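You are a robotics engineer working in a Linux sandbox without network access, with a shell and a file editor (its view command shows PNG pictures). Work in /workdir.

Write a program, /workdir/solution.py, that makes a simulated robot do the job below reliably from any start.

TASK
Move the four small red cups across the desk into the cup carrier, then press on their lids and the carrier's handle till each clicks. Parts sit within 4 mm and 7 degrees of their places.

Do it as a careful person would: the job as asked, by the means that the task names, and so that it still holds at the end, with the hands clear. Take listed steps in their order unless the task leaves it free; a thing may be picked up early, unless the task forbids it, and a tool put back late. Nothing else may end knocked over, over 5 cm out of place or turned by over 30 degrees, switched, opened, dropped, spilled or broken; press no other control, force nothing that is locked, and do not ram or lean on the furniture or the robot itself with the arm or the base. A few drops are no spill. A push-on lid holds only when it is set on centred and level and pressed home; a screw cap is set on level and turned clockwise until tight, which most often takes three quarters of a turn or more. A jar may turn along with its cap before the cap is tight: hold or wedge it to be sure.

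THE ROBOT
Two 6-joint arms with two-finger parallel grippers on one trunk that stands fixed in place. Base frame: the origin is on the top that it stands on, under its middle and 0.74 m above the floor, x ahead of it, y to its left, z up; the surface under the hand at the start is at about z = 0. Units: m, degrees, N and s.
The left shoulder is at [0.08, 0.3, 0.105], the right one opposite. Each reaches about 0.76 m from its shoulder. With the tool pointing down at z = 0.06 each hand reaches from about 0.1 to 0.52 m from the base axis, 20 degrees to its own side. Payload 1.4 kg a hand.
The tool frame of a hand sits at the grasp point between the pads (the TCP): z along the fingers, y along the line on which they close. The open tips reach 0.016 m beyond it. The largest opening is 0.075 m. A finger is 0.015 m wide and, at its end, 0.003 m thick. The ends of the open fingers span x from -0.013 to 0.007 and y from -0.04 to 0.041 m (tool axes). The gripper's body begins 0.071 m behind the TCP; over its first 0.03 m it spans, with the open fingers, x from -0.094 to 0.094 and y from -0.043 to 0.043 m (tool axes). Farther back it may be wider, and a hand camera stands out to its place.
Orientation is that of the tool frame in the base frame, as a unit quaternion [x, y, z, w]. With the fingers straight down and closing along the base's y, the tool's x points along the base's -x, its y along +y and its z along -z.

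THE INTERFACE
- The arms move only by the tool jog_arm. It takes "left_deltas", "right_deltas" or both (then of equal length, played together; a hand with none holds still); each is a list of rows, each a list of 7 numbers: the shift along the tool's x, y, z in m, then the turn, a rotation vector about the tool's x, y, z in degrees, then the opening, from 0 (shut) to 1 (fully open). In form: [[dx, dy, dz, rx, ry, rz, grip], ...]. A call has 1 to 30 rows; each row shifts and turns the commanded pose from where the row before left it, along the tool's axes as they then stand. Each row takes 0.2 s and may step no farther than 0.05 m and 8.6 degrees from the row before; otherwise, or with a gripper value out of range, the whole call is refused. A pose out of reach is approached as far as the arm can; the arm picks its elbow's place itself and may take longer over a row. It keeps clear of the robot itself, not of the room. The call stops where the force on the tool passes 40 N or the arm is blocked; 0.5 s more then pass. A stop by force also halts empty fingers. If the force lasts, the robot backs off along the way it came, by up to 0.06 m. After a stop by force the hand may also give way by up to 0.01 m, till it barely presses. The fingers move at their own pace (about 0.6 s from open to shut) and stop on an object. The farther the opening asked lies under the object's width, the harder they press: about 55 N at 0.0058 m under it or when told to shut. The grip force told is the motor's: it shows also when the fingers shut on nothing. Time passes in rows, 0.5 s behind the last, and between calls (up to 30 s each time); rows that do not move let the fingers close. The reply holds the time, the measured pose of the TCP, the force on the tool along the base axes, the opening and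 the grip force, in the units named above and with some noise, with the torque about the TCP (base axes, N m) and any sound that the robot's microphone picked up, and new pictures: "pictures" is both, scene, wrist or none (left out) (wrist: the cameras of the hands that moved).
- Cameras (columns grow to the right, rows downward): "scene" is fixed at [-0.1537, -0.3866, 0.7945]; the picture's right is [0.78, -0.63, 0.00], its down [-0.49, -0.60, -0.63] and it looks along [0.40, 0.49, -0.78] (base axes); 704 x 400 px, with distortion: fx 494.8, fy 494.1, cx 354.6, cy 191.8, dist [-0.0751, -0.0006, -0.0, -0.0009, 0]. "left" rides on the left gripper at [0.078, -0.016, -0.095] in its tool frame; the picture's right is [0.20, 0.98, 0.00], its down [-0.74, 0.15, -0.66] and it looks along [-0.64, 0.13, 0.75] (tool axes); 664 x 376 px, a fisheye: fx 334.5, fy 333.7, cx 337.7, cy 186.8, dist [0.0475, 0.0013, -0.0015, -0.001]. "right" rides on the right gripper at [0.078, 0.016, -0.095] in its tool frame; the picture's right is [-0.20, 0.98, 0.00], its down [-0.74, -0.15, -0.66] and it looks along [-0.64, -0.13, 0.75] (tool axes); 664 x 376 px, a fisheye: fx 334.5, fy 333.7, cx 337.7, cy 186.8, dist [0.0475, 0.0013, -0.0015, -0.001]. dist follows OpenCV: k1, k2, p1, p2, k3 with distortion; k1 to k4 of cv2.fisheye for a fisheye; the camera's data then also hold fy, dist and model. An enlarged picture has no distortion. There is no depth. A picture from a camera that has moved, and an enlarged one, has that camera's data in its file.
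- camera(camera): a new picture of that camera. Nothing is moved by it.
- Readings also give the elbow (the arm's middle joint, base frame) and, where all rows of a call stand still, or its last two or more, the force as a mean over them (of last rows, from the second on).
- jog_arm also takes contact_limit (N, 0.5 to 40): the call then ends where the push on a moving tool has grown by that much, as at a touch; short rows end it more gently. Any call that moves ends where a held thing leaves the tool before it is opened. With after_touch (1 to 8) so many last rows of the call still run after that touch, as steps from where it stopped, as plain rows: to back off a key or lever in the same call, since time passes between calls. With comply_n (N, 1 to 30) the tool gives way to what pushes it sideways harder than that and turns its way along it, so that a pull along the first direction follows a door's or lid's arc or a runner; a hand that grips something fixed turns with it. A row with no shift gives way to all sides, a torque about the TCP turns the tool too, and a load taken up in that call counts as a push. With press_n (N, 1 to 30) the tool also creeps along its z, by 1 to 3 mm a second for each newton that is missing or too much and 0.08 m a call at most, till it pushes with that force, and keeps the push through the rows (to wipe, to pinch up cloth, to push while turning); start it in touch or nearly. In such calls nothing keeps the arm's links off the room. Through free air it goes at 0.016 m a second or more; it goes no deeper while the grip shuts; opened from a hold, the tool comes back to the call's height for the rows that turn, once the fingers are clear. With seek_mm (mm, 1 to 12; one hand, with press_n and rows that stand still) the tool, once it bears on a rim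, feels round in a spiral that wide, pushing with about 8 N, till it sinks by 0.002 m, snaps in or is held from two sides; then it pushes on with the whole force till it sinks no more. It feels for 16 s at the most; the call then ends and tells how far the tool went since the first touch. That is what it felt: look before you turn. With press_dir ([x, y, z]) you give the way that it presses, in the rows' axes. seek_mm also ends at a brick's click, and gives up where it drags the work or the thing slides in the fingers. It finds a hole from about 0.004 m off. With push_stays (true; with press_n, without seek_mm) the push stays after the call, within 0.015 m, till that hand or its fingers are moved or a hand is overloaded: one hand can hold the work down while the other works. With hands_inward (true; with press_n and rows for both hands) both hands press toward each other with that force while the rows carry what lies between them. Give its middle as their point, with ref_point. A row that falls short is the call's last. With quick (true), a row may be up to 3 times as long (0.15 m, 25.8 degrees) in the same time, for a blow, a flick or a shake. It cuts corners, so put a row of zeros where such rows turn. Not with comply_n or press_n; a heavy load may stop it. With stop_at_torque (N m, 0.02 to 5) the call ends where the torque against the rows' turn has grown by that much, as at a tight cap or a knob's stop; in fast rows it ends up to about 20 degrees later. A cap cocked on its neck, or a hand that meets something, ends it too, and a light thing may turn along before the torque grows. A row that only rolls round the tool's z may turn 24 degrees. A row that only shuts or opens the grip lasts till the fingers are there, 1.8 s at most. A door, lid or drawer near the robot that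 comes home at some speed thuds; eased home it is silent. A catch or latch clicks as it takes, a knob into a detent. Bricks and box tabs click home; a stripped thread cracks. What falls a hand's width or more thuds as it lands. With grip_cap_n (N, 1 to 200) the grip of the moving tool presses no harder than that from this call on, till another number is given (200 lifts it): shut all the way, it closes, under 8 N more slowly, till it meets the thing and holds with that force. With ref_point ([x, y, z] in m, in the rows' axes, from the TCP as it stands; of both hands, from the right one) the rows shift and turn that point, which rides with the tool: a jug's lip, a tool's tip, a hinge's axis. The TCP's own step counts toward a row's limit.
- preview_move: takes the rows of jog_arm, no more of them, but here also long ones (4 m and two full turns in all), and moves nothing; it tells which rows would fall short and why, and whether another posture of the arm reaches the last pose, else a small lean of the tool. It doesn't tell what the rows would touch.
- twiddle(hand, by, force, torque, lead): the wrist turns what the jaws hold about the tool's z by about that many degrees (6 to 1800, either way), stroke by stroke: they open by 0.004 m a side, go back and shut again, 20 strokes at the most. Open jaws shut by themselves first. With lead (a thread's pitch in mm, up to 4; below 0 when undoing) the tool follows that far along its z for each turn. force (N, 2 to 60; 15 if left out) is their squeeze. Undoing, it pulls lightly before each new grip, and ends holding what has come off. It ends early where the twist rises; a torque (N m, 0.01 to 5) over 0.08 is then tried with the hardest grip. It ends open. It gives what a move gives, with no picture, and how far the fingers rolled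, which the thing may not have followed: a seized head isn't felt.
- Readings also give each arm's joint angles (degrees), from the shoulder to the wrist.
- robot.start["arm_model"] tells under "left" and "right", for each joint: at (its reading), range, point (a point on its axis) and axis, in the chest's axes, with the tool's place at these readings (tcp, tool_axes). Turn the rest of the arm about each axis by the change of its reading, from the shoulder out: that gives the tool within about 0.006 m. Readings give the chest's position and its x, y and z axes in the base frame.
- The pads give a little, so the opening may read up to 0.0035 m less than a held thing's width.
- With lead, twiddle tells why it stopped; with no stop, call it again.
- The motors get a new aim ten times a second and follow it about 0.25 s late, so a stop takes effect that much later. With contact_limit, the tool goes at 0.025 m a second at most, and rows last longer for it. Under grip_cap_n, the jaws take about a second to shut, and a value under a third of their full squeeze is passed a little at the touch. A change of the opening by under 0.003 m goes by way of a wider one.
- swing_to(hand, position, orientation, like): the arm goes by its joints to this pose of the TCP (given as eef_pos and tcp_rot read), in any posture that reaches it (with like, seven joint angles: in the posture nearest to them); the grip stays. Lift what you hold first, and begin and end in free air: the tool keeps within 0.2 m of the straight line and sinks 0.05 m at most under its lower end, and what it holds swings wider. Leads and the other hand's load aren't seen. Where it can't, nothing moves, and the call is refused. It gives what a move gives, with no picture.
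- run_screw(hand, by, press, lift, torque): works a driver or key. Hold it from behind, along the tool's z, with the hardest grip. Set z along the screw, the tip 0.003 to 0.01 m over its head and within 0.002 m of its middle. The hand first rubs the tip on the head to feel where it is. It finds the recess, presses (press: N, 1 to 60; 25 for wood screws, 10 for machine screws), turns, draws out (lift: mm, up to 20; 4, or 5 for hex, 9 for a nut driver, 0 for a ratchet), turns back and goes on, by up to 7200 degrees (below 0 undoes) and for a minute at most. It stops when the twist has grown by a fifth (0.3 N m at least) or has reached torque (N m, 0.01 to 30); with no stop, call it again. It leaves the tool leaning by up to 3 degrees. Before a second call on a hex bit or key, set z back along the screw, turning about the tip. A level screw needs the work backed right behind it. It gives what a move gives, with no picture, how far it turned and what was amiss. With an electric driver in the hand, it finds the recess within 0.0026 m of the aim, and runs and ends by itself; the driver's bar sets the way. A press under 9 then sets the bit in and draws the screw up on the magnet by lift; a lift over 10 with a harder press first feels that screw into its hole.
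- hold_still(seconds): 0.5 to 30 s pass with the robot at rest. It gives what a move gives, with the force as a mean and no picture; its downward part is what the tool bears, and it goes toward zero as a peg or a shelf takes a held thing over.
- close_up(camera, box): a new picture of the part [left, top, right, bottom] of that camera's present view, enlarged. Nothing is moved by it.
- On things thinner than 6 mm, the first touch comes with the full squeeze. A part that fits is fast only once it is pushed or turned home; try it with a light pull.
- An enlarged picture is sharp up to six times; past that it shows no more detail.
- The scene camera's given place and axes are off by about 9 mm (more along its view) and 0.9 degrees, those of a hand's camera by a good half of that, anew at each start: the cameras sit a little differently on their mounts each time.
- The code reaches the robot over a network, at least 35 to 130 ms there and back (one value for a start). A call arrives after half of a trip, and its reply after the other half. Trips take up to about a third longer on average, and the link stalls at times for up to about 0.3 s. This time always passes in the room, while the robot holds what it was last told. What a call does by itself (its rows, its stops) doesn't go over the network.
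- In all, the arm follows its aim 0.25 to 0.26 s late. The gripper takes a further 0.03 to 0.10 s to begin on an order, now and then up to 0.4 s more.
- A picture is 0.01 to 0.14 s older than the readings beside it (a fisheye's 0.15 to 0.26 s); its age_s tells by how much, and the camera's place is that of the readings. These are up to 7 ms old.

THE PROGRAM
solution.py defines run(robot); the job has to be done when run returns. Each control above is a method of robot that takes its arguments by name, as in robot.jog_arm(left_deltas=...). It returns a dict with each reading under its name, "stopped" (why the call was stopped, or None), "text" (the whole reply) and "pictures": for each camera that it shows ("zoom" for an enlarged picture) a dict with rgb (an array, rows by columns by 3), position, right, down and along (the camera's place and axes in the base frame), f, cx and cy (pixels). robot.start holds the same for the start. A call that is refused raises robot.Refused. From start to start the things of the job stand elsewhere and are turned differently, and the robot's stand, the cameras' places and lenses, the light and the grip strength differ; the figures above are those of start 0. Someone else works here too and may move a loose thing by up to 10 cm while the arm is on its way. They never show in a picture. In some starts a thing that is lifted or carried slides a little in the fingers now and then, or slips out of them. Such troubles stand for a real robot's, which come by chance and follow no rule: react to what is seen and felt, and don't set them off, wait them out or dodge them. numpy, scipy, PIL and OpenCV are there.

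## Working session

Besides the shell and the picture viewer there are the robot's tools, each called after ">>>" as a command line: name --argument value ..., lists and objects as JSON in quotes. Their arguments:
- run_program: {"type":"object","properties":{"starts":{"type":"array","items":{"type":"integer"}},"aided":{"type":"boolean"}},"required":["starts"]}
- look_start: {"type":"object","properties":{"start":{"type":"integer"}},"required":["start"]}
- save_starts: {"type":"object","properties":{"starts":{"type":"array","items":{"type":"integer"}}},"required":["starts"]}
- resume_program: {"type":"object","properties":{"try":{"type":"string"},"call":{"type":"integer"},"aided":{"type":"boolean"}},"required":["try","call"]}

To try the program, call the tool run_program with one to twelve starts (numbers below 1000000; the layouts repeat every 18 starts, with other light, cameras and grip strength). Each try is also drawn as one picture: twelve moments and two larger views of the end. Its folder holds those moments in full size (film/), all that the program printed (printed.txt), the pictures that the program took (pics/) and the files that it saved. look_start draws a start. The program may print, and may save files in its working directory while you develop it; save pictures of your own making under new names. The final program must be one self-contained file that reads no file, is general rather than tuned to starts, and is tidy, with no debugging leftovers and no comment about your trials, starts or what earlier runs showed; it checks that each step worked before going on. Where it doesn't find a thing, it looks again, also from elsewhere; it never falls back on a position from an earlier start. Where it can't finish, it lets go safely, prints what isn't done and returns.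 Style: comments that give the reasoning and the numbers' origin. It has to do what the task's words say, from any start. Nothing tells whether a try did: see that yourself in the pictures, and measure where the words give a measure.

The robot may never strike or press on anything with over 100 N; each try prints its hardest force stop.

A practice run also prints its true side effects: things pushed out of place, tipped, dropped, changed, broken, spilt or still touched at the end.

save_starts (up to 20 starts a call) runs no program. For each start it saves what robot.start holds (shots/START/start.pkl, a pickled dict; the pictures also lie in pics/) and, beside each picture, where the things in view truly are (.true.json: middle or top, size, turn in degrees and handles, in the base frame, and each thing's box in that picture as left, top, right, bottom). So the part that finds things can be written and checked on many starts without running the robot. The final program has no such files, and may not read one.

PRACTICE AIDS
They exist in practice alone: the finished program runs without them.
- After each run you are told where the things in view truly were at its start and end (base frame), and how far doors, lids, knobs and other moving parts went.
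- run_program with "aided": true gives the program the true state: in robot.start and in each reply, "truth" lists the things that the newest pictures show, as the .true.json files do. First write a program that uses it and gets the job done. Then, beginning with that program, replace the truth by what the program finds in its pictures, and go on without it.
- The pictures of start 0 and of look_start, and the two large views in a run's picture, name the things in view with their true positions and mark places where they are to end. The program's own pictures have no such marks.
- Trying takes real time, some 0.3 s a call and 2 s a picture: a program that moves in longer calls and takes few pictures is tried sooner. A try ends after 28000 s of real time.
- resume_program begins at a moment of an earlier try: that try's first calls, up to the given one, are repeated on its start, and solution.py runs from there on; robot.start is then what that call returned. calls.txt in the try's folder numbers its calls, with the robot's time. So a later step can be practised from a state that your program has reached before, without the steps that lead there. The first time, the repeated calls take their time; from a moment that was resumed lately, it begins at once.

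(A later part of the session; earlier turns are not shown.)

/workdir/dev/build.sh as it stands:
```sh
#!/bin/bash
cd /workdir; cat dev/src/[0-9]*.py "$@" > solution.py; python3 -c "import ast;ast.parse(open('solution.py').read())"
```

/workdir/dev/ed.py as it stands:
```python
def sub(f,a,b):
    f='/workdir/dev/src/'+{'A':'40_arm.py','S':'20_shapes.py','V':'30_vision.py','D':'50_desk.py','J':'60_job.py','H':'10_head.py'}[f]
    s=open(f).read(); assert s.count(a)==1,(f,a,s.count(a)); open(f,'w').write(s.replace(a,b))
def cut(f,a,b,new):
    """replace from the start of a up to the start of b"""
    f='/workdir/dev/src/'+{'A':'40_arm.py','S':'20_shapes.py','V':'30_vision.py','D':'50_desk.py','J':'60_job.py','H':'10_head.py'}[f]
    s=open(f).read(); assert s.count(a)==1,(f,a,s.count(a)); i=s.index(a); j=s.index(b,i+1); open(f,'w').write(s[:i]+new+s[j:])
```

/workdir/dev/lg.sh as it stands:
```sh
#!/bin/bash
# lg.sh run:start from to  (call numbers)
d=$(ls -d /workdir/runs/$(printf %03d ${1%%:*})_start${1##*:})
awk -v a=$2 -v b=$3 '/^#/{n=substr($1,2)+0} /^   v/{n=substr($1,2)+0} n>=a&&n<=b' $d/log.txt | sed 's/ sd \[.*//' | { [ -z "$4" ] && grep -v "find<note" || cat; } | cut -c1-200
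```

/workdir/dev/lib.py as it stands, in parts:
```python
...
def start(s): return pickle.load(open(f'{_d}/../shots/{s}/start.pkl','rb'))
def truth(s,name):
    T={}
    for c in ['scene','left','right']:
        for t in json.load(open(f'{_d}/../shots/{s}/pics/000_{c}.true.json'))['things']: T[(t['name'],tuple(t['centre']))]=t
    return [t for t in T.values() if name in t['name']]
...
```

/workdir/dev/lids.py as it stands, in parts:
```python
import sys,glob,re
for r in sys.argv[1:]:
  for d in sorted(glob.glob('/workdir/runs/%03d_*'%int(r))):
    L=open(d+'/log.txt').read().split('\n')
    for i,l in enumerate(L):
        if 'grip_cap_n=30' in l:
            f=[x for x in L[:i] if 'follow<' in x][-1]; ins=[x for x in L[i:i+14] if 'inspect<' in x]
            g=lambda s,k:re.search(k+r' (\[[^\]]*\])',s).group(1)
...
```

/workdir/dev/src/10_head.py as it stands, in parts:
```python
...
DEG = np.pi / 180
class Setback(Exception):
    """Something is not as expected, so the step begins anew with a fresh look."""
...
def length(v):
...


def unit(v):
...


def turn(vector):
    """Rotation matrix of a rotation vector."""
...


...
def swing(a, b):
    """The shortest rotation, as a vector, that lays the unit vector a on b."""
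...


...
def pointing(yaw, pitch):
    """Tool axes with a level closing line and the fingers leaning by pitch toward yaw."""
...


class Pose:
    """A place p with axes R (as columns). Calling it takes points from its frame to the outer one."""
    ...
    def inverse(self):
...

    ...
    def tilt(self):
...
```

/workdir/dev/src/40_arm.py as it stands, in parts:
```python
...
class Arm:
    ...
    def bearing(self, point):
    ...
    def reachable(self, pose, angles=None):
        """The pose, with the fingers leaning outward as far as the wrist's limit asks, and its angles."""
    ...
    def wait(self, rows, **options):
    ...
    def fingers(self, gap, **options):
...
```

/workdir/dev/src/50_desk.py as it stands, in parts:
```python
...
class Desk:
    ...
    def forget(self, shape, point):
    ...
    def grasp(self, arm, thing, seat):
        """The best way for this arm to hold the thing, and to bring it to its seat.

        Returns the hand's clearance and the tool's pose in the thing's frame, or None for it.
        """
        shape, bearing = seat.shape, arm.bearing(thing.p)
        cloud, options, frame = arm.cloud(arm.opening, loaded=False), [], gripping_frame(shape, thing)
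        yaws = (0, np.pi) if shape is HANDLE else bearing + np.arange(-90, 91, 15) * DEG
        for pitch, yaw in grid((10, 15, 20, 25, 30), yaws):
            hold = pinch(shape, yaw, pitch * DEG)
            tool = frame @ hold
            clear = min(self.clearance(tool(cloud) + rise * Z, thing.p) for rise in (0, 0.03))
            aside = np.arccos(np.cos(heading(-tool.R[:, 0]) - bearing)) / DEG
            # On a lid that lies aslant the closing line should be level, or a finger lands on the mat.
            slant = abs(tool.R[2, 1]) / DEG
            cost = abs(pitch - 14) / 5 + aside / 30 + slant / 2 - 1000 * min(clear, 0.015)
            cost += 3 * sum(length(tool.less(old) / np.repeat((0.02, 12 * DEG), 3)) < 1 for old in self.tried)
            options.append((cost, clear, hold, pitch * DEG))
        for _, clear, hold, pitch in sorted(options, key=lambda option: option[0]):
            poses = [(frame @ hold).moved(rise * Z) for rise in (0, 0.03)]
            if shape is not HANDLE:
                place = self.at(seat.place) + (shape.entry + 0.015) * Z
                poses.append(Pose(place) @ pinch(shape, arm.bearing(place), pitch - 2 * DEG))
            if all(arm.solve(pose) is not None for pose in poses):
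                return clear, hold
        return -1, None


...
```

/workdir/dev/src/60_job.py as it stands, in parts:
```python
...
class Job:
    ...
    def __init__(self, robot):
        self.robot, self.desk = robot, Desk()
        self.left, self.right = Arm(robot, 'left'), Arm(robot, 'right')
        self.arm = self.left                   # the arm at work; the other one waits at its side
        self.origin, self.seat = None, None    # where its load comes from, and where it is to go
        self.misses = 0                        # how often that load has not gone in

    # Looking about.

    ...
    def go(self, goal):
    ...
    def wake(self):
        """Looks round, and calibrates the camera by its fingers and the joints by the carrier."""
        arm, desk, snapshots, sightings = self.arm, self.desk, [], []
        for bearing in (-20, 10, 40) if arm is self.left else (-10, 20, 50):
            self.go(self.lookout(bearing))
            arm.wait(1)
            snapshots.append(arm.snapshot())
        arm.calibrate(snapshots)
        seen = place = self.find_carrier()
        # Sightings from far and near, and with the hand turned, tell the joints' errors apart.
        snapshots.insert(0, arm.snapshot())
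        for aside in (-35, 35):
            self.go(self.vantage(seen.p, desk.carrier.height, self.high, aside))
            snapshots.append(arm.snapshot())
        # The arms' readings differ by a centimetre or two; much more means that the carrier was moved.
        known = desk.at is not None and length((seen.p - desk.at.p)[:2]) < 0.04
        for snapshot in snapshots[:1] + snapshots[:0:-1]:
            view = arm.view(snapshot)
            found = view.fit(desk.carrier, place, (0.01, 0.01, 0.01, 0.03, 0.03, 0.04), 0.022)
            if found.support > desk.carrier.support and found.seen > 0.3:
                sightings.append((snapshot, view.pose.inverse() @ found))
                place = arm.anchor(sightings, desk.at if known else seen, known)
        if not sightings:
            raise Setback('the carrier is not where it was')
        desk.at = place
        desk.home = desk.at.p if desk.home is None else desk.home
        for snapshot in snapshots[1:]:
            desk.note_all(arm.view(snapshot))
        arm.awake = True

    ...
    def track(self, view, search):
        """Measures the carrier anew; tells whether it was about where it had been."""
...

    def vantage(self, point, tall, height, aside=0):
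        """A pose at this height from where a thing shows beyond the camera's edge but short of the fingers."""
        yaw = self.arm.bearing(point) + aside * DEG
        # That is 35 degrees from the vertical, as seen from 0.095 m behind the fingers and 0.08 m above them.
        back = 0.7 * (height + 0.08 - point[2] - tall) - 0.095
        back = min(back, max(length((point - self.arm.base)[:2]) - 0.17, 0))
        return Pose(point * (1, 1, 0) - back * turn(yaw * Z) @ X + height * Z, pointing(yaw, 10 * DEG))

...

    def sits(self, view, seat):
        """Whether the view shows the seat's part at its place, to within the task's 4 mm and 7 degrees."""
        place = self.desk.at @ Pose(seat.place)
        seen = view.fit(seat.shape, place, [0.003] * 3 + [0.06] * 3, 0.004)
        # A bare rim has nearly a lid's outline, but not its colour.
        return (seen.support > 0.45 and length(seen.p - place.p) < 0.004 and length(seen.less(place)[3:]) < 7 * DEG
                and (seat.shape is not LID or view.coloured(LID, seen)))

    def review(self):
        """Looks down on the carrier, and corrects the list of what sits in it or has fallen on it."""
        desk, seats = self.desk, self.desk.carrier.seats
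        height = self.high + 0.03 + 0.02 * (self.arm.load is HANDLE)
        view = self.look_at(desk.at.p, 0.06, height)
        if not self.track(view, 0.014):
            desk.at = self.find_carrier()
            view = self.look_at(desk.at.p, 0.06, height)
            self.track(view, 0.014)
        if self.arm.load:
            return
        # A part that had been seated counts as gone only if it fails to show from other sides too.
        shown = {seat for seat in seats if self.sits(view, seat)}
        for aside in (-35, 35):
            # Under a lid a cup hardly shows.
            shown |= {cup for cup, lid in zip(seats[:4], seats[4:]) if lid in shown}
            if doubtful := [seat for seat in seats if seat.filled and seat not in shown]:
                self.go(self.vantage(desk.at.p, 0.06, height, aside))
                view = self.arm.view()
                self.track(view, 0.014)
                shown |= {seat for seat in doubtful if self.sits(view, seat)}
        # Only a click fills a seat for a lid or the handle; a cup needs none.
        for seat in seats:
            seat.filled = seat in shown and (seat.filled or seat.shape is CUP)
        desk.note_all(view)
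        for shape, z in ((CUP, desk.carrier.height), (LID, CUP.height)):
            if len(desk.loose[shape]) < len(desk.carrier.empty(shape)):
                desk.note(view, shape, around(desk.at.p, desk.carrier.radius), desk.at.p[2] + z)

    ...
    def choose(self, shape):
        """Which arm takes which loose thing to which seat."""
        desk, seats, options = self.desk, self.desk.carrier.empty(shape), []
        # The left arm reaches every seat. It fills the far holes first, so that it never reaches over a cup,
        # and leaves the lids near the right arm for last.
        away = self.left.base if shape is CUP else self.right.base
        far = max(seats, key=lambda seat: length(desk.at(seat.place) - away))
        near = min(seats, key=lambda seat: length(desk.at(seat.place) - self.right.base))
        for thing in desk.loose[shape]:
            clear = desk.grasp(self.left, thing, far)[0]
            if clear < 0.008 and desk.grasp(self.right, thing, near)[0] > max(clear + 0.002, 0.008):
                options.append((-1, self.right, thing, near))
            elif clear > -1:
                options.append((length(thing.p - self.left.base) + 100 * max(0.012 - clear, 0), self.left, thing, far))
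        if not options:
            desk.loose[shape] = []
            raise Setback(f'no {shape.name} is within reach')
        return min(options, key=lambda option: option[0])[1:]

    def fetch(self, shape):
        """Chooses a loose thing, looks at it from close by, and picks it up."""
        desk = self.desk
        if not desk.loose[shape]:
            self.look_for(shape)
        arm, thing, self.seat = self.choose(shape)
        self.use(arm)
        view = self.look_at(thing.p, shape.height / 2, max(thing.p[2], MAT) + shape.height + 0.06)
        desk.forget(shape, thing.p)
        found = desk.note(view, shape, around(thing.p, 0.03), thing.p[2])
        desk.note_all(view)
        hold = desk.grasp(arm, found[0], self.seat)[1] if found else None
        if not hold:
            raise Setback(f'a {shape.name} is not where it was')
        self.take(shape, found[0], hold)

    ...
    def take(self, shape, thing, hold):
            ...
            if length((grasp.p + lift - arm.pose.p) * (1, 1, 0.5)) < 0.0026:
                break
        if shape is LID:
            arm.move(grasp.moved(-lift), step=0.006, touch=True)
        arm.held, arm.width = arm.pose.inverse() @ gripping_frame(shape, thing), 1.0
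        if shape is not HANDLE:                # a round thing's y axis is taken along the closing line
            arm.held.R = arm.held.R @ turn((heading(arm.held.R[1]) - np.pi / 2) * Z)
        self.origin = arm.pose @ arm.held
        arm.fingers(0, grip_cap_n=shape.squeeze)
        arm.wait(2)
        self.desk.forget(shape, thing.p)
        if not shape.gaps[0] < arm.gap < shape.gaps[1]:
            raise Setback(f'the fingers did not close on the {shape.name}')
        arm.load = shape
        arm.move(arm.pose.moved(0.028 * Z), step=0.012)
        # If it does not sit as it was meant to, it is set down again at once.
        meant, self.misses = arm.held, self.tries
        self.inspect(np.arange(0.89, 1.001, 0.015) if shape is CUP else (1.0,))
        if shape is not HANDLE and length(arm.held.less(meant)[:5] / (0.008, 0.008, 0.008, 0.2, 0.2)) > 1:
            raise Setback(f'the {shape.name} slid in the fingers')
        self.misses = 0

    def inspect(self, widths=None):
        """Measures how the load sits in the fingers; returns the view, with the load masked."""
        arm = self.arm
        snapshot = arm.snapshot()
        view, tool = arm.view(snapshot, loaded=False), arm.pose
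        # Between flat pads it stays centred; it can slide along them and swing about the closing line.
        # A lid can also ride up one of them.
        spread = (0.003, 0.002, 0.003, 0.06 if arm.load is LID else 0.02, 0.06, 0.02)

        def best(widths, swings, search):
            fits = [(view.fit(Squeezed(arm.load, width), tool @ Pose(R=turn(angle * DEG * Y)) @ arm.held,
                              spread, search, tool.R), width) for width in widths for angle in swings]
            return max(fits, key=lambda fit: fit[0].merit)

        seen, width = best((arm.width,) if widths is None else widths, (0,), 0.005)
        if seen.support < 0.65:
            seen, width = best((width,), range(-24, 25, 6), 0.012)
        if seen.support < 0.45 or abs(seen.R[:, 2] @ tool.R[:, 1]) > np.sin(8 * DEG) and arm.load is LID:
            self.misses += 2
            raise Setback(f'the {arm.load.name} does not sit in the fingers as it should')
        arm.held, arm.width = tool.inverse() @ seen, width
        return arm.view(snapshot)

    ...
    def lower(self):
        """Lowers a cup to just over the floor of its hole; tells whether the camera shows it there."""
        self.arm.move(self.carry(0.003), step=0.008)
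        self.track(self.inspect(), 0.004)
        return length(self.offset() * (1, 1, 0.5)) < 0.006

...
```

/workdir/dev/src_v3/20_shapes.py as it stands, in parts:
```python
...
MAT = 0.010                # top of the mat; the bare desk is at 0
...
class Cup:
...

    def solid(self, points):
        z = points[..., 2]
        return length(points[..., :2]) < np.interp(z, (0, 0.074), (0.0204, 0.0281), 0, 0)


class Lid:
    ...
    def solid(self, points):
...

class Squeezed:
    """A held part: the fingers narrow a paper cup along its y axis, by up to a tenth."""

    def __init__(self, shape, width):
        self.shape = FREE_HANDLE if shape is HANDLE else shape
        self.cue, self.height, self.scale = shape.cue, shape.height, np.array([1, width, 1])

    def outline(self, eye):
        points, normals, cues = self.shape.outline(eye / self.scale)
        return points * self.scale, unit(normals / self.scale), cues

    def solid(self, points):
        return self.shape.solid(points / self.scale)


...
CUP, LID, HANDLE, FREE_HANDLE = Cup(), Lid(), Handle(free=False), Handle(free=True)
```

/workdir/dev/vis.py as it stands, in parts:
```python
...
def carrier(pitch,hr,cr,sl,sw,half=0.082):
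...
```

```bash
cd /workdir/dev; ./lg.sh 20:8 172 200 all | cut -c1-170; python3 show.py 20:8 1.0 2 178 187
```

```text
#172 268.0 l move<press n3 [238.0,94.2,98.4] F [0.6,-3.3,10.3] gap 61.3 28N  heard: snap err [-0.9,-1.8,6.9] rot [-0.6,-0.2,-0.2] off [-2.0,0.9,-1.1]
#173 269.0 l move<press n2 [237.9,94.2,98.6] F [0.6,-1.8,5.8] gap 61.3 28N  err [-0.2,-0.1,0.2] rot [-0.1,0.1,-0.0] off [-2.1,1.1,-0.9]
#174 270.4 l fingers<let_go n3 [237.5,94.1,98.4] F [-1.0,-1.2,3.0] gap 75.0 0N 
#175 272.0 l move<let_go n5 [236.5,94.9,132.9] F [-0.6,0.9,-3.3] gap 75.0 0N  err [-0.8,1.0,-3.0] rot [0.3,0.2,-0.1]
#176 273.1 l fingers<let_go n3 [236.4,95.2,133.1] F [0.2,0.0,-4.2] gap 75.0 0N 
   v177 track<put carrier [278.6,42.6,10.8] d [-0.8,0.2,0.0] tilt [0.3,0.7] yaw 89.9 sup 0.74/0.37 seen 0.93
   v177 sits<put lid [237.5,84.4,82.0] d [1.0,-1.1,-2.9] tilt [1.0,1.7] yaw 89.9 sup 0.73/0.49 seen 1.00
#178 279.1 l move<go n18 [269.9,-202.0,82.7] F [-1.2,4.4,0.4] gap 75.0 0N  err [-0.8,-2.1,-0.1] rot [-17.8,-7.3,0.1]
!! a lid is not where it was fetch<work
#180 281.3 l recover<persist n4 [269.8,-202.0,82.4] F [-0.9,4.3,1.1] gap 75.0 0N 
#181 282.5 l fingers<let_go n3 [269.7,-202.0,82.3] F [-2.5,4.1,0.0] gap 75.0 0N 
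#182 285.2 l move<let_go n10 [268.8,-202.0,172.3] F [6.1,-11.4,5.2] gap 75.0 0N  err [-0.8,1.0,0.9] rot [-11.1,-4.5,0.2]
#183 286.4 l fingers<let_go n3 [268.7,-202.0,172.3] F [6.0,-12.2,5.0] gap 75.0 0N 
#185 290.8 l move<go n17 [246.4,94.2,207.5] F [3.2,-5.7,3.9] gap 75.0 0N  err [1.6,-2.0,1.6] rot [-2.6,-2.7,-0.4]
   v186 track<review carrier [279.2,43.3,10.5] d [0.5,0.7,-0.3] tilt [-0.1,0.6] yaw 90.0 sup 0.81/0.46 seen 0.89
   v186 sits<review cup [322.5,0.7,14.3] d [0.2,0.5,0.7] tilt [-0.2,-0.1] yaw 90.0 sup 0.62/0.44 seen 1.00
   v186 sits<review cup [236.6,0.2,14.8] d [0.5,0.0,0.3] tilt [-0.2,0.2] yaw 90.0 sup 0.67/0.55 seen 1.00
   v186 sits<review cup [323.1,85.5,17.2] d [0.9,-0.9,3.8] tilt [-2.3,-3.9] yaw 90.0 sup 0.52/0.28 seen 1.00
   v186 sits<review cup [235.2,86.9,14.0] d [-0.9,0.5,-0.3] tilt [-1.0,-0.7] yaw 90.0 sup 0.60/0.36 seen 0.39
   v186 sits<review lid [328.0,0.1,86.5] d [4.9,-0.3,2.9] tilt [3.5,1.7] yaw 90.0 sup 0.31/0.21 seen 1.00
   v186 sits<review lid [241.2,-1.9,86.7] d [4.3,-2.1,2.3] tilt [3.2,0.4] yaw 90.0 sup 0.24/0.17 seen 1.00
   v186 sits<review lid [323.6,85.9,82.9] d [0.6,-0.6,-0.6] tilt [0.4,0.6] yaw 90.0 sup 1.00/0.75 seen 1.00
   v186 sits<review lid [236.1,87.1,81.9] d [-0.7,0.6,-2.5] tilt [-0.3,1.2] yaw 90.0 sup 0.57/0.31 seen 0.75
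   v186 sits<review handle [278.6,42.8,29.3] d [-0.8,-0.5,-0.2] tilt [0.8,-0.8] yaw 89.9 sup 0.02/0.02 seen 1.00
   v186 find<note lid [267.2,-216.1,7.8] d [-0.8,-0.1,-2.2] tilt [0.9,0.4] yaw 0.0 sup 0.93/0.73 seen 1.00
   v186 find<note handle [421.2,42.6,10.9] d [-2.8,-1.4,0.9] tilt [-0.8,-0.5] yaw 88.9 sup 0.96/0.66 seen 0.62
   v186 find<note handle [443.2,32.8,13.0] d [-0.8,4.8,3.0] tilt [1.6,-0.3] yaw 25.4 sup 0.60/0.35 seen 0.42
#187 299.9 l move<go n21 [265.4,-197.0,75.6] F [-4.6,12.6,-3.9] gap 75.0 0N  err [-3.3,0.2,-3.9] rot [-16.3,-6.3,0.0]
!! a lid is not where it was fetch<work
#189 302.1 l recover<persist n4 [265.3,-197.1,75.7] F [-3.8,11.3,-2.4] gap 75.0 0N 
#190 303.3 l fingers<let_go n3 [265.3,-197.2,75.7] F [-4.0,10.6,-2.7] gap 75.0 0N 
#191 305.9 l move<let_go n10 [265.4,-198.1,170.4] F [0.9,0.0,-3.2] gap 75.0 0N  err [-1.0,-0.4,-1.6] rot [-11.1,-4.3,-0.1]
#192 307.1 l fingers<let_go n3 [265.3,-198.2,170.7] F [1.3,-0.1,-4.0] gap 75.0 0N 
#194 311.8 l move<go n17 [244.1,96.1,209.4] F [2.3,-4.8,4.9] gap 75.0 0N  err [-0.9,-0.8,3.5] rot [-2.9,-2.6,-0.1]
   v195 track<review carrier [279.1,43.2,10.1] d [-0.1,-0.1,-0.4] tilt [-0.1,0.6] yaw 90.0 sup 0.83/0.48 seen 0.89
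   v195 sits<review cup [322.4,0.7,14.2] d [0.2,0.7,1.0] tilt [-0.3,-0.1] yaw 90.0 sup 0.62/0.45 seen 1.00
   v195 sits<review cup [236.4,0.0,14.5] d [0.4,-0.1,0.4] tilt [-0.3,0.2] yaw 90.0 sup 0.67/0.55 seen 1.00
   v195 sits<review cup [323.1,85.4,16.3] d [0.8,-0.9,3.2] tilt [-2.2,-3.8] yaw 89.9 sup 0.53/0.34 seen 1.00
   v195 sits<review cup [235.8,87.0,16.4] d [-0.2,0.7,2.4] tilt [-1.0,-1.4] yaw 90.0 sup 0.51/0.32 seen 0.43
   v195 sits<review lid [327.9,-0.3,86.3] d [5.0,-0.4,3.1] tilt [3.4,1.3] yaw 89.9 sup 0.28/0.22 seen 1.00
   v195 sits<review lid [241.1,-2.0,87.1] d [4.3,-2.1,3.0] tilt [2.9,-0.5] yaw 90.0 sup 0.27/0.21 seen 1.00
   v195 sits<review lid [323.6,85.8,82.3] d [0.7,-0.6,-0.8] tilt [0.0,0.5] yaw 90.0 sup 0.99/0.73 seen 1.00
   v195 sits<review lid [237.5,85.3,82.4] d [0.7,-1.0,-1.6] tilt [0.3,-0.0] yaw 90.0 sup 0.80/0.55 seen 0.79
   v195 sits<review handle [278.3,42.7,28.8] d [-1.0,-0.5,-0.3] tilt [0.0,-0.9] yaw 90.7 sup 0.02/0.02 seen 1.00
   v195 find<note lid [267.1,-216.1,7.5] d [-0.9,-0.1,-2.5] tilt [0.4,-0.2] yaw -0.0 sup 0.91/0.72 seen 1.00
   v195 find<note handle [420.6,42.9,11.0] d [0.6,-1.1,1.0] tilt [-0.7,-0.6] yaw 90.5 sup 0.97/0.64 seen 0.62
#196 321.2 l move<go n22 [264.5,-197.1,76.4] F [-2.5,9.2,-2.3] gap 75.0 0N  err [-4.2,-0.2,-3.0] rot [-16.7,-6.2,0.3]
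!! a lid is not where it was fetch<work
#198 323.3 l recover<persist n4 [264.4,-197.2,76.4] F [-3.2,9.1,-1.7] gap 75.0 0N 
#199 324.5 l fingers<let_go n3 [264.4,-197.2,76.3] F [-2.9,9.3,-1.7] gap 75.0 0N 
#200 327.2 l move<let_go n10 [265.8,-197.9,170.4] F [2.4,-4.4,0.0] gap 75.0 0N  err [-0.8,-0.7,-1.6] rot [-10.9,-4.4,-0.4]Traceback (most recent call last):
  File "/workdir/dev/show.py", line 14, in <module>
    cv2.imwrite('/workdir/dev/a.png',np.vstack([np.hstack(ims[i:i+cols]) for i in range(0,len(ims),cols)]))
                                     ~~~~~~~~~^^^^^^^^^^^^^^^^^^^^^^^^^^^^^^^^^^^^^^^^^^^^^^^^^^^^^^^^^^^^
    return _nx.concatenate(arrs, 0, dtype=dtype, casting=casting)
           ~~~~~~~~~~~~~~~^^^^^^^^^^^^^^^^^^^^^^^^^^^^^^^^^^^^^^^
ValueError: need at least one array to concatenate
```

```bash
cd /workdir/dev; ./lg.sh 20:0 110 123 | grep -v "sup 0.[0-2]" | cut -c1-170; python3 lids.py 20 | cut -c1-220; python3 show.py 20:15 1.0 2 132r 137r; cp a.png b.png;  python3 show.py 20:0 1.0 2 123r; python3 -c "
import cv2,numpy as np
a=cv2.imread('a.png');b=cv2.imread('b.png');cv2.imwrite('a.png',np.vstack([a[:378],b[:378]]))"
```

```text
#110 187.9 l move<go n19 [223.1,74.8,139.2] F [-3.3,5.3,-2.7] gap 47.9 9N  err [-0.6,-0.2,0.1] rot [0.0,-0.5,0.6]
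   v111 inspect<align held0.905 [233.6,87.6,73.6] d [-1.2,1.2,0.5] tilt [0.3,0.3] yaw -50.5 sup 0.78/0.43 seen 0.63
   v111 track<align carrier [277.6,43.4,11.5] d [0.1,-0.0,0.2] tilt [-0.4,0.4] yaw 89.8 sup 0.89/0.61 seen 0.39
#112 189.5 l move<settle n4 [227.3,76.4,123.6] F [2.4,-4.6,2.6] gap 47.9 10N  err [0.8,0.3,1.5] rot [0.2,-0.2,-0.9] off [0.5,-0.9,43.1]
   v113 inspect<align held0.905 [236.6,87.2,58.0] d [-0.1,0.0,0.2] tilt [-0.3,0.2] yaw -51.3 sup 0.88/0.52 seen 0.63
   v113 track<align carrier [277.7,42.6,11.9] d [0.1,-0.8,0.5] tilt [-0.6,0.3] yaw 89.9 sup 0.84/0.49 seen 0.38
#114 191.1 l nudge<settle n4 [225.8,76.3,118.4] F [2.5,-6.7,3.2] gap 47.9 10N  e 2.5 2.9 went [0.1,-0.2,1.3,-1.0,-0.4,0.1]
#115 192.5 l nudge<settle n4 [225.8,76.3,118.3] F [0.7,-2.3,0.5] gap 47.9 10N  e 1.7 1.7 went [-0.0,0.0,0.0,-0.0,0.0,-0.0]
#116 193.8 l nudge<settle n4 [226.2,74.8,118.7] F [0.9,-3.2,1.0] gap 47.9 9N  e 1.7 1.7 went [-0.0,0.1,-0.1,-0.2,-0.3,0.0]
   v117 inspect<align held0.905 [235.1,85.7,53.1] d [0.0,0.0,0.0] tilt [-0.8,0.5] yaw -51.4 sup 0.88/0.54 seen 0.63
   v117 track<align carrier [277.3,43.9,11.6] d [-0.4,1.3,-0.4] tilt [-0.4,0.4] yaw 89.9 sup 0.78/0.46 seen 0.43
#118 195.5 l nudge<settle n4 [226.9,75.2,119.3] F [3.3,-5.9,3.1] gap 47.9 9N  e 2.3 2.3 went [-0.2,-0.4,0.2,-0.2,-0.2,0.1]
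#119 196.8 l nudge<settle n4 [225.7,76.9,118.8] F [3.9,-5.2,2.6] gap 47.9 9N  e 3.0 3.1 went [0.1,-0.4,0.4,0.0,0.0,-0.5]
   v120 inspect<align held0.905 [234.9,87.1,53.2] d [-0.0,0.0,0.0] tilt [-1.1,0.5] yaw -51.6 sup 0.88/0.51 seen 0.63
   v120 track<align carrier [277.1,43.5,11.6] d [-0.2,-0.4,0.0] tilt [-0.5,0.4] yaw 89.9 sup 0.75/0.47 seen 0.42
#121 198.7 l move<enter n5 [222.7,74.7,108.2] F [1.3,1.8,2.7] gap 47.9 9N  err [-2.3,-0.6,0.6] rot [-0.3,-0.2,-0.0] off [-1.0,2.1,28.0]
#122 200.4 l move<lower n6 [224.7,76.0,83.9] F [-1.8,-1.1,3.9] gap 47.9 10N  err [-1.6,0.0,0.8] rot [0.1,-0.0,-0.4] off [0.1,1.5,3.8]
   v123 inspect<lower held0.905 [233.4,86.0,17.2] d [0.3,-0.6,-1.5] tilt [-0.0,0.9] yaw -52.0 sup 0.42/0.28 seen 0.63
   v123 inspect<lower held0.905 [240.6,71.5,22.2] d [-0.4,-5.1,1.6] tilt [-9.3,-4.8] yaw -51.8 sup 0.35/0.23 seen 0.61
   v123 inspect<lower held0.905 [236.1,80.5,25.0] d [-0.9,-1.1,5.6] tilt [-6.4,-3.8] yaw -51.8 sup 0.40/0.28 seen 0.58
   v123 inspect<lower held0.905 [233.5,86.0,17.2] d [0.4,-0.6,-1.6] tilt [0.0,0.9] yaw -52.0 sup 0.42/0.28 seen 0.63
   v123 inspect<lower held0.905 [231.0,90.4,18.0] d [1.9,-1.2,-0.9] tilt [1.8,2.0] yaw -52.0 sup 0.40/0.24 seen 0.64
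!! the cup does not sit in the fingers as it should inspect<lower
020_start0 #175 r touch F [2.3,0.8,8.1] err [-0.4,0.4,6.1] rot [-0.1,0.1,-0.1] | shut gap 61.2 26N | before [-0.2,0.2] after [-0.4,1.0] [-0.9,0.2,-0.0] sup 1.00/0.86
020_start0 #201 l touch F [2.8,-4.2,7.6] err [-0.4,-0.3,5.7] rot [-0.2,-0.1,-0.0] | shut gap 60.6 27N | before [-0.8,0.2] after [-0.0,0.5] [-0.7,0.9,-0.2] sup 1.00/0.80
020_start0 #261 l touch F [-0.8,-10.9,1.6] err [-0.5,-1.1,2.8] rot [-0.3,-0.1,-0.2] | shut gap 61.4 25N | before [-1.2,-11.8] after [-0.1,1.8] [-0.5,-0.4,1.5] sup 0.86/0.68
020_start0 #291 l touch F [1.4,-4.5,6.7] err [0.1,-0.2,6.1] rot [-0.3,-0.0,0.2] | shut gap 60.8 27N | before [-0.9,-0.0] after [-2.9,3.6] [-2.0,2.8,3.3] sup 0.85/0.66
020_start12 #140 r touch F [2.3,-0.6,8.1] err [-0.4,-0.3,6.0] rot [-0.1,0.1,-0.1] | shut gap 61.2 28N | before [-0.2,-0.1] after [-1.6,1.2] [-1.6,-0.7,0.1] sup 0.98/0.84
020_start12 #169 r touch F [1.3,-0.4,8.9] err [-1.1,0.5,5.2] rot [-0.1,-0.0,-0.1] | shut gap 60.5 27N | before [0.1,0.2] after [1.2,2.5] [-1.4,-0.6,1.3] sup 0.98/0.79
020_start12 #234 l touch F [2.8,-11.1,3.8] err [-1.2,1.2,6.0] rot [-0.2,0.1,-0.1] | shut gap 60.5 26N | before [-0.9,0.6] after [-0.3,0.4] [-0.2,2.4,-0.5] sup 0.90/0.69
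020_start12 #261 l touch F [0.8,-1.0,4.3] err [-0.6,-0.3,4.8] rot [-0.2,-0.2,-0.2] | shut gap 60.7 29N | before [-0.5,0.1] after [-0.6,0.8] [-2.0,1.8,-1.3] sup 0.83/0.64
020_start15 #134 l touch F [1.0,0.6,4.9] err [0.1,1.6,1.7] rot [0.4,-0.1,-0.0] | shut gap 60.0 26N | before [-1.0,-11.8] after [-4.0,-14.6] [-0.2,-0.5,8.1] sup 0.49/0.28
020_start15 #162 l touch F [1.4,-3.8,8.9] err [-0.8,1.0,4.7] rot [0.6,-0.2,-0.6] | shut gap 60.7 27N | before [-1.1,-12.1] after [1.6,-13.2] [1.1,0.2,2.0] sup 0.86/0.68
020_start15 #186 l touch F [2.5,-3.2,8.0] err [-0.2,0.4,6.5] rot [-0.1,-0.1,0.2] | shut gap 61.2 26N | before [-0.8,0.1] after [-0.5,0.6] [-0.9,0.9,0.2] sup 0.98/0.81
020_start15 #211 l touch F [2.4,-4.8,8.7] err [-0.3,-0.7,6.4] rot [0.0,-0.1,-0.2] | shut gap 60.2 27N | before [-1.0,0.4] after [-1.4,4.1] [-1.4,1.3,2.6] sup 0.69/0.55
020_start15 #238 l touch F [8.5,-10.8,2.2] err [0.7,-1.3,6.8] rot [-0.8,-0.6,0.1] | shut gap 60.5 27N | before [0.6,1.0] after [-3.2,0.8] [-0.9,1.8,2.5] sup 0.95/0.76
020_start8 #137 l touch F [-1.0,-1.6,6.3] err [-1.6,-0.4,5.4] rot [-0.3,0.1,-0.3] | shut gap 60.8 27N | before [-0.8,0.5] after [1.6,-0.8] [-1.1,-0.6,0.4] sup 0.68/0.53
020_start8 #162 l touch F [6.4,-10.7,4.2] err [1.0,0.5,5.0] rot [0.2,-0.2,0.3] | shut gap 61.3 27N | before [-0.6,0.0] after [0.2,0.2] [0.3,1.2,0.2] sup 1.00/0.86
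```

View /workdir/dev/a.png

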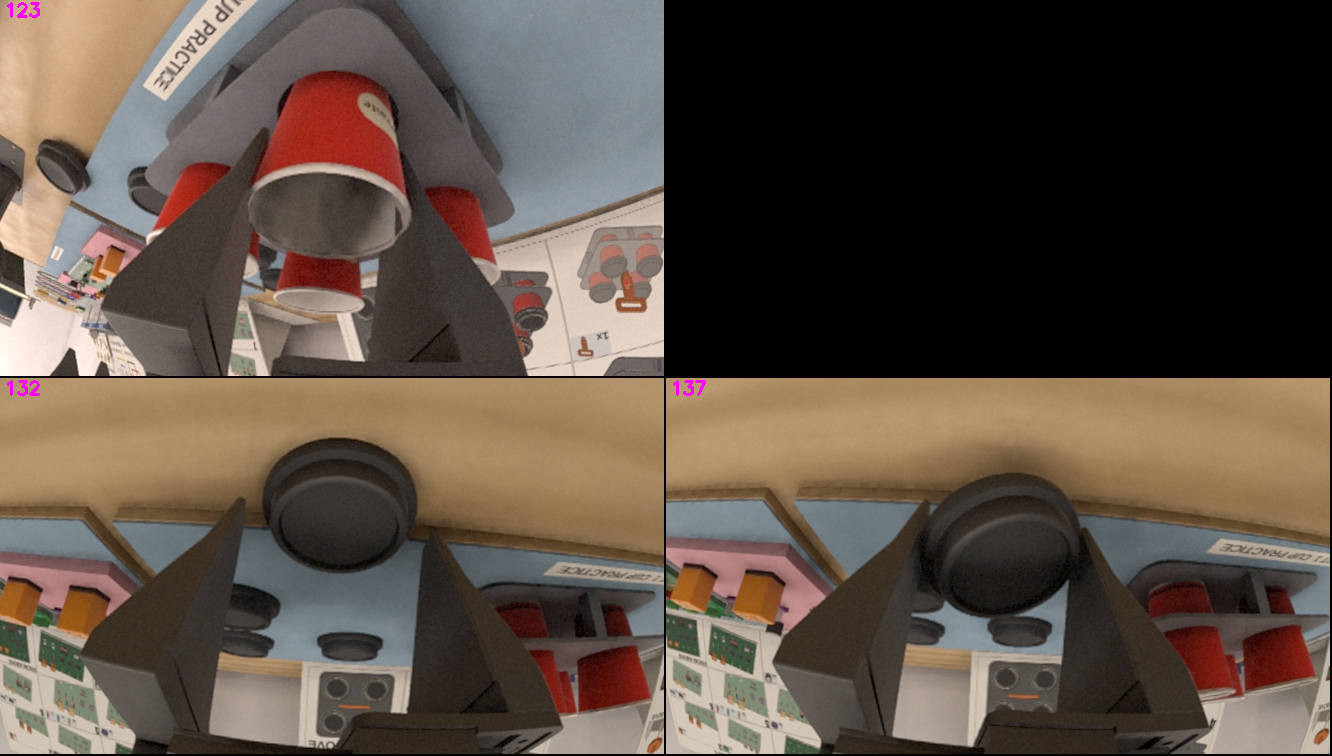

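```bash
cd /workdir/dev; cat > p3.py <<'E'
from ed import *
cut('S','class Squeezed:','    def solid(self, points):\n        return self.shape.solid','''class Squeezed:
    """A held part: the fingers narrow a paper cup along its y axis, and the plate hides what has sunk in."""

    def __init__(self, shape, width, sunk=0.0):
        self.shape = FREE_HANDLE if shape is HANDLE else shape
        self.cue, self.height, self.scale, self.sunk = shape.cue, shape.height, np.array([1, width, 1]), sunk

    def outline(self, eye):
        points, normals, cues = self.shape.outline(eye / self.scale)
        above = points[:, 2] > self.sunk - 0.001
        return points[above] * self.scale, unit(normals[above] / self.scale), cues[above]

''')
sub('J','    def inspect(self, widths=None):','    def inspect(self, widths=None, sunk=0.0):')
sub('J','Squeezed(arm.load, width), tool @','Squeezed(arm.load, width, sunk), tool @')
sub('J','self.track(self.inspect(), 0.004)','self.track(self.inspect(sunk=CUP.entry), 0.004)')
sub('J','np.arange(0.89, 1.001, 0.015)','np.arange(0.88, 1.001, 0.015)')
sub('J','''        seen, width = best((arm.width,) if widths is None else widths, (0,), 0.005)
''','''        # A cup goes on yielding for a while.
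        widths = arm.width - np.array([0, 0.015][:1 + (arm.load is CUP)]) if widths is None else widths
        seen, width = best(widths, (0,), 0.005)
''')
cut('J','    def vantage(self','    def sits(self','''    def vantage(self, point, height, aside=0):
        """A pose at this height from where the point shows in the free part of the picture."""
        arm, poses = self.arm, []
        yaw = arm.bearing(point) + aside * DEG
        for back in np.arange(0, 0.2, 0.008):
            pose = Pose(point * (1, 1, 0) - back * turn(yaw * Z) @ X + height * Z, pointing(yaw, 10 * DEG))
            if poses and length((pose.p - arm.base)[:2]) < 0.17:
                break
            with suppress(Setback):
                poses.append(arm.reachable(pose)[0])
                # The picture begins 9 degrees off the tool's z axis, and the fingers begin at 35.
                if swing(Z, unit((poses[-1].inverse()(point) - arm.mount.p) * (1, 0, 1)))[1] < -24 * DEG:
                    break
        if not poses:
            raise Setback(f'the {arm.side} hand cannot look at {point.round(3)}')
        return poses[-1]

    def look_at(self, point, height, aside=0):
        self.go(self.vantage(point, height, aside))
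        return self.arm.view()

''')
sub('H','import cv2\n','from contextlib import suppress\n\nimport cv2\n')
sub('J','self.vantage(seen.p, desk.carrier.height, self.high, aside)','self.vantage(seen(desk.carrier.height * Z), self.high, aside)')
sub('J','''        view = self.look_at(desk.at.p, 0.06, height)
        if not''','''        view = self.look_at(desk.at(0.065 * Z), height)
        if not''')
sub('J','''            view = self.look_at(desk.at.p, 0.06, height)
''','''            view = self.look_at(desk.at(0.065 * Z), height)
''')
sub('J','''                self.go(self.vantage(desk.at.p, 0.06, height, aside))
                view = self.arm.view()
''','''                view = self.look_at(desk.at(0.065 * Z), height, aside)
''')
sub('J','self.look_at(thing.p, shape.height / 2, max','self.look_at(thing(shape.height / 2 * Z), max')
cut('J','        for thing in desk.loose[shape]:\n            clear','    def fetch(self','''        for thing in desk.loose[shape]:
            # Each visit in vain makes another thing or the other arm likelier; changing arms costs about as much.
            left, right = (desk.grasp(arm, thing, seat)[0] + 2 * (arm is self.right)
                           + 2 * sum(other is arm and length(place - thing.p) < 0.03 for other, place in self.visits)
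                           for arm, seat in ((self.left, far), (self.right, near)))
            if right < min(left, 10):
                options.append((max(right - left, -50) - 50, self.right, thing, near))
            elif min(left, right) < np.inf:
                cost = min(left, right) + 10 * length(thing.p - self.left.base)
                options.append((cost, self.left, thing, far) if left <= right else (cost, self.right, thing, near))
        if not options:
            desk.loose[shape] = []
            raise Setback(f'no {shape.name} is within reach')
        _, arm, thing, seat = min(options, key=lambda option: option[0])
        self.visits.append((arm, thing.p))
        return arm, thing, seat

''')
sub('J','''        self.misses = 0                        # how often that load has not gone in
''','''        self.misses = 0                        # how often that load has not gone in
        self.visits = []                       # which arm went for a thing, and where
''')
sub('D','''        Returns the hand's clearance and the tool's pose in the thing's frame, or None for it.
''','''        Returns its cost, about 1 for each millimetre of room that is lacking, and the tool's pose in the
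        thing's frame; or infinity and None.
''')
sub('D','''+ slant / 2 - 1000 * min(clear, 0.015)''','''+ slant / 2 + 1000 * max(0.015 - clear, 0)''')
sub('D','options.append((cost, clear, hold, pitch * DEG))','options.append((cost, hold, pitch * DEG))')
sub('D','''        for _, clear, hold, pitch in sorted(''','''        # The robot stops an arm that passes within 0.11 m of the mast, or reaches that near the other's foot.
        room = min(length(np.linspace(arm.base, thing.p, 20)[:, :2]).min() - 0.115,
                   length((thing.p - arm.base * (1, -1, 1))[:2]) - 0.18)
        for cost, hold, pitch in sorted(''')
sub('D','''                return clear, hold
        return -1, None''','''                return cost + 300 * max(-room, 0), hold
        return np.inf, None''')
sub('J','''        arm.fingers(0, grip_cap_n=shape.squeeze)
        arm.wait(2)
''','''        # Under 8 N the fingers close slowly, and do not flick what the first of them meets.
        arm.fingers(0, grip_cap_n=CUP.squeeze)
        arm.fingers(0, grip_cap_n=shape.squeeze)
''')
E
python3 p3.py; cat > t19.py <<'E'
# offline: arm choice for every layout
from lib import *
import sys
class R:
    def __init__(s,n): s.start=start(n)
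for s in range(18):
    J=Job(R(s)); d=J.desk
    h=np.array(truth(s,'carrier handle')[0]['centre']); car=np.array([round((h[0]-0.14-0.025)/0.05)*0.05+0.025,h[1],0.01])
    d.at=Pose(car,turn(np.pi/2*Z)); d.home=car
    d.loose[CUP]=[Pose(np.array(t['centre'])*(1,1,0)+(0,0,0.01)) for t in truth(s,'red cup')]
    d.loose[LID]=[Pose(np.array(t['centre'])-(0,0,0.008)) for t in truth(s,'black lid')]
    d.loose[HANDLE]=[Pose((h[0],h[1],0.012),turn(np.pi/2*Z))]
    out=[]
    for shape in (CUP,LID,HANDLE):
        while d.loose[shape]:
            try: arm,thing,seat=J.choose(shape)
            except Setback as e: out.append(str(e)); break
            c,hold=d.grasp(arm,thing,seat); J.arm=arm
            v=J.vantage(thing(shape.height/2*Z),MAT+shape.height+0.06)
            out.append('%s%s(%.2f,%.2f) %.1f p%.0f b%.0f'%(shape.name[0],arm.side[0].upper(),*thing.p[:2],c,np.degrees(np.pi-hold.tilt()),1e3*length((v.p-thing.p)[:2])) if shape is not CUP or c>3 else '.')
            d.forget(shape,thing.p); seat.filled=True
    print(s,*out)
E
time python3 t19.py
```

```text
0 . . . . lR(0.42,-0.17) 0.2 p15 b8 lR(0.14,-0.17) 1.2 p15 b0 lL(0.23,-0.10) 0.2 p15 b8 lL(0.34,-0.14) 1.2 p20 b24 hL(0.41,0.04) 2.0 p15 b48
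1 . . . . lR(0.44,-0.14) 0.5 p15 b8 lL(0.28,-0.05) 0.2 p15 b8 lL(0.27,-0.15) 0.2 p15 b16 lL(0.39,-0.05) 1.3 p10 b8 hL(0.47,0.10) 3.3 p20 b56
2 . . . . lR(0.45,-0.13) 0.2 p15 b8 lL(0.28,-0.05) 0.2 p15 b8 lL(0.27,-0.15) 0.2 p15 b16 lL(0.12,0.03) 6.5 p20 b16 hL(0.47,0.10) 3.3 p20 b56
3 . . . . lL(0.13,-0.03) 0.7 p15 b16 lL(0.27,-0.14) 0.2 p15 b16 lL(0.39,-0.05) 1.0 p15 b8 lL(0.39,-0.14) 2.2 p25 b32 hL(0.47,0.10) 3.3 p20 b56
4 . . . . lR(0.44,-0.14) 1.2 p15 b8 lL(0.28,-0.05) 0.2 p15 b8 lL(0.30,-0.14) 0.2 p15 b16 lL(0.39,-0.05) 1.3 p10 b16 hL(0.47,0.10) 3.3 p20 b56
5 . . . . lR(0.42,-0.20) 2.2 p15 b8 lL(0.23,-0.10) 0.2 p15 b16 lL(0.32,-0.13) 0.7 p15 b16 lL(0.20,-0.19) 2.8 p20 b24 hL(0.41,0.04) 2.0 p15 b56
6 . . . . lL(0.15,-0.14) 0.2 p15 b16 lL(0.39,-0.05) 0.7 p15 b16 lL(0.29,-0.15) 1.2 p20 b16 lL(0.39,-0.14) 2.2 p25 b32 hL(0.47,0.10) 3.3 p20 b56
7 . . . . lR(0.45,-0.15) 1.2 p15 b8 lL(0.14,-0.09) 0.2 p15 b16 lL(0.28,-0.05) 0.2 p15 b8 lL(0.27,-0.15) 0.2 p15 b16 hL(0.47,0.10) 3.3 p20 b56
8 . . . . lL(0.17,-0.16) 0.2 p15 b8 lL(0.26,-0.21) 2.2 p25 b32 lL(0.34,-0.10) 3.6 p15 b16 lL(0.44,-0.04) 9.8 p25 b16 hL(0.41,0.04) 2.0 p15 b56
9 . . . . lR(0.43,-0.14) 0.2 p15 b8 lR(0.12,-0.12) 1.7 p20 b16 lL(0.28,-0.05) 0.2 p15 b8 lL(0.39,-0.05) 1.3 p10 b16 hL(0.47,0.10) 3.3 p20 b56
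10 . . . . lR(0.42,-0.20) 1.7 p15 b8 lL(0.23,-0.10) 0.2 p15 b8 lL(0.22,-0.20) 1.2 p20 b24 lL(0.34,-0.10) 3.6 p15 b16 hL(0.41,0.04) 2.0 p15 b48
11 . . . . lR(0.49,-0.20) 2.4 p15 b8 lR(0.38,-0.18) 0.2 p15 b8 lR(0.19,-0.19) 1.2 p15 b0 lL(0.28,-0.10) 0.2 p15 b8 hL(0.47,0.04) 4.1 p25 b64
12 . . . . lR(0.45,-0.19) 0.2 p15 b8 lR(0.39,-0.10) 3.2 p20 b8 lL(0.19,-0.13) 0.2 p15 b16 lL(0.30,-0.17) 2.2 p25 b24 hL(0.47,0.04) 4.1 p25 b64
13 . . . . lL(0.23,-0.10) 0.2 p15 b8 lL(0.22,-0.20) 1.2 p20 b24 lL(0.34,-0.10) 3.6 p15 b16 lL(0.31,-0.20) 3.2 p30 b32 hL(0.41,0.04) 2.0 p15 b56
14 . . . . lR(0.47,-0.07) 0.7 p15 b8 lL(0.16,-0.14) 0.2 p15 b16 lL(0.27,-0.15) 0.2 p15 b16 lL(0.38,-0.08) 0.7 p15 b16 hL(0.47,0.10) 3.3 p20 b56
15 . . . . lL(0.19,-0.02) 0.2 p15 b16 lL(0.30,-0.09) 0.2 p15 b8 lL(0.39,0.00) 1.3 p10 b8 lL(0.41,-0.10) 2.2 p25 b24 hL(0.47,0.14) 2.5 p15 b48
16 . . . . lL(0.23,0.02) 0.2 p15 b8 lL(0.33,0.06) 0.2 p15 b8 lL(0.43,0.04) 0.7 p15 b8 lL(0.02,0.12) 7.4 p15 b8 hL(0.41,0.24) 2.9 p15 b40
17 . . . . lL(0.14,-0.10) 0.2 p15 b16 lL(0.28,-0.05) 0.2 p15 b8 lL(0.39,-0.05) 1.3 p10 b16 lL(0.34,-0.14) 1.2 p20 b24 hL(0.47,0.10) 3.3 p20 b56
real	2m39.680s
user	2m39.617s
sys	0m0.128s
```

```bash
cd /workdir/dev; ./build.sh dev/debug.py
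```

```text
(no output)
```

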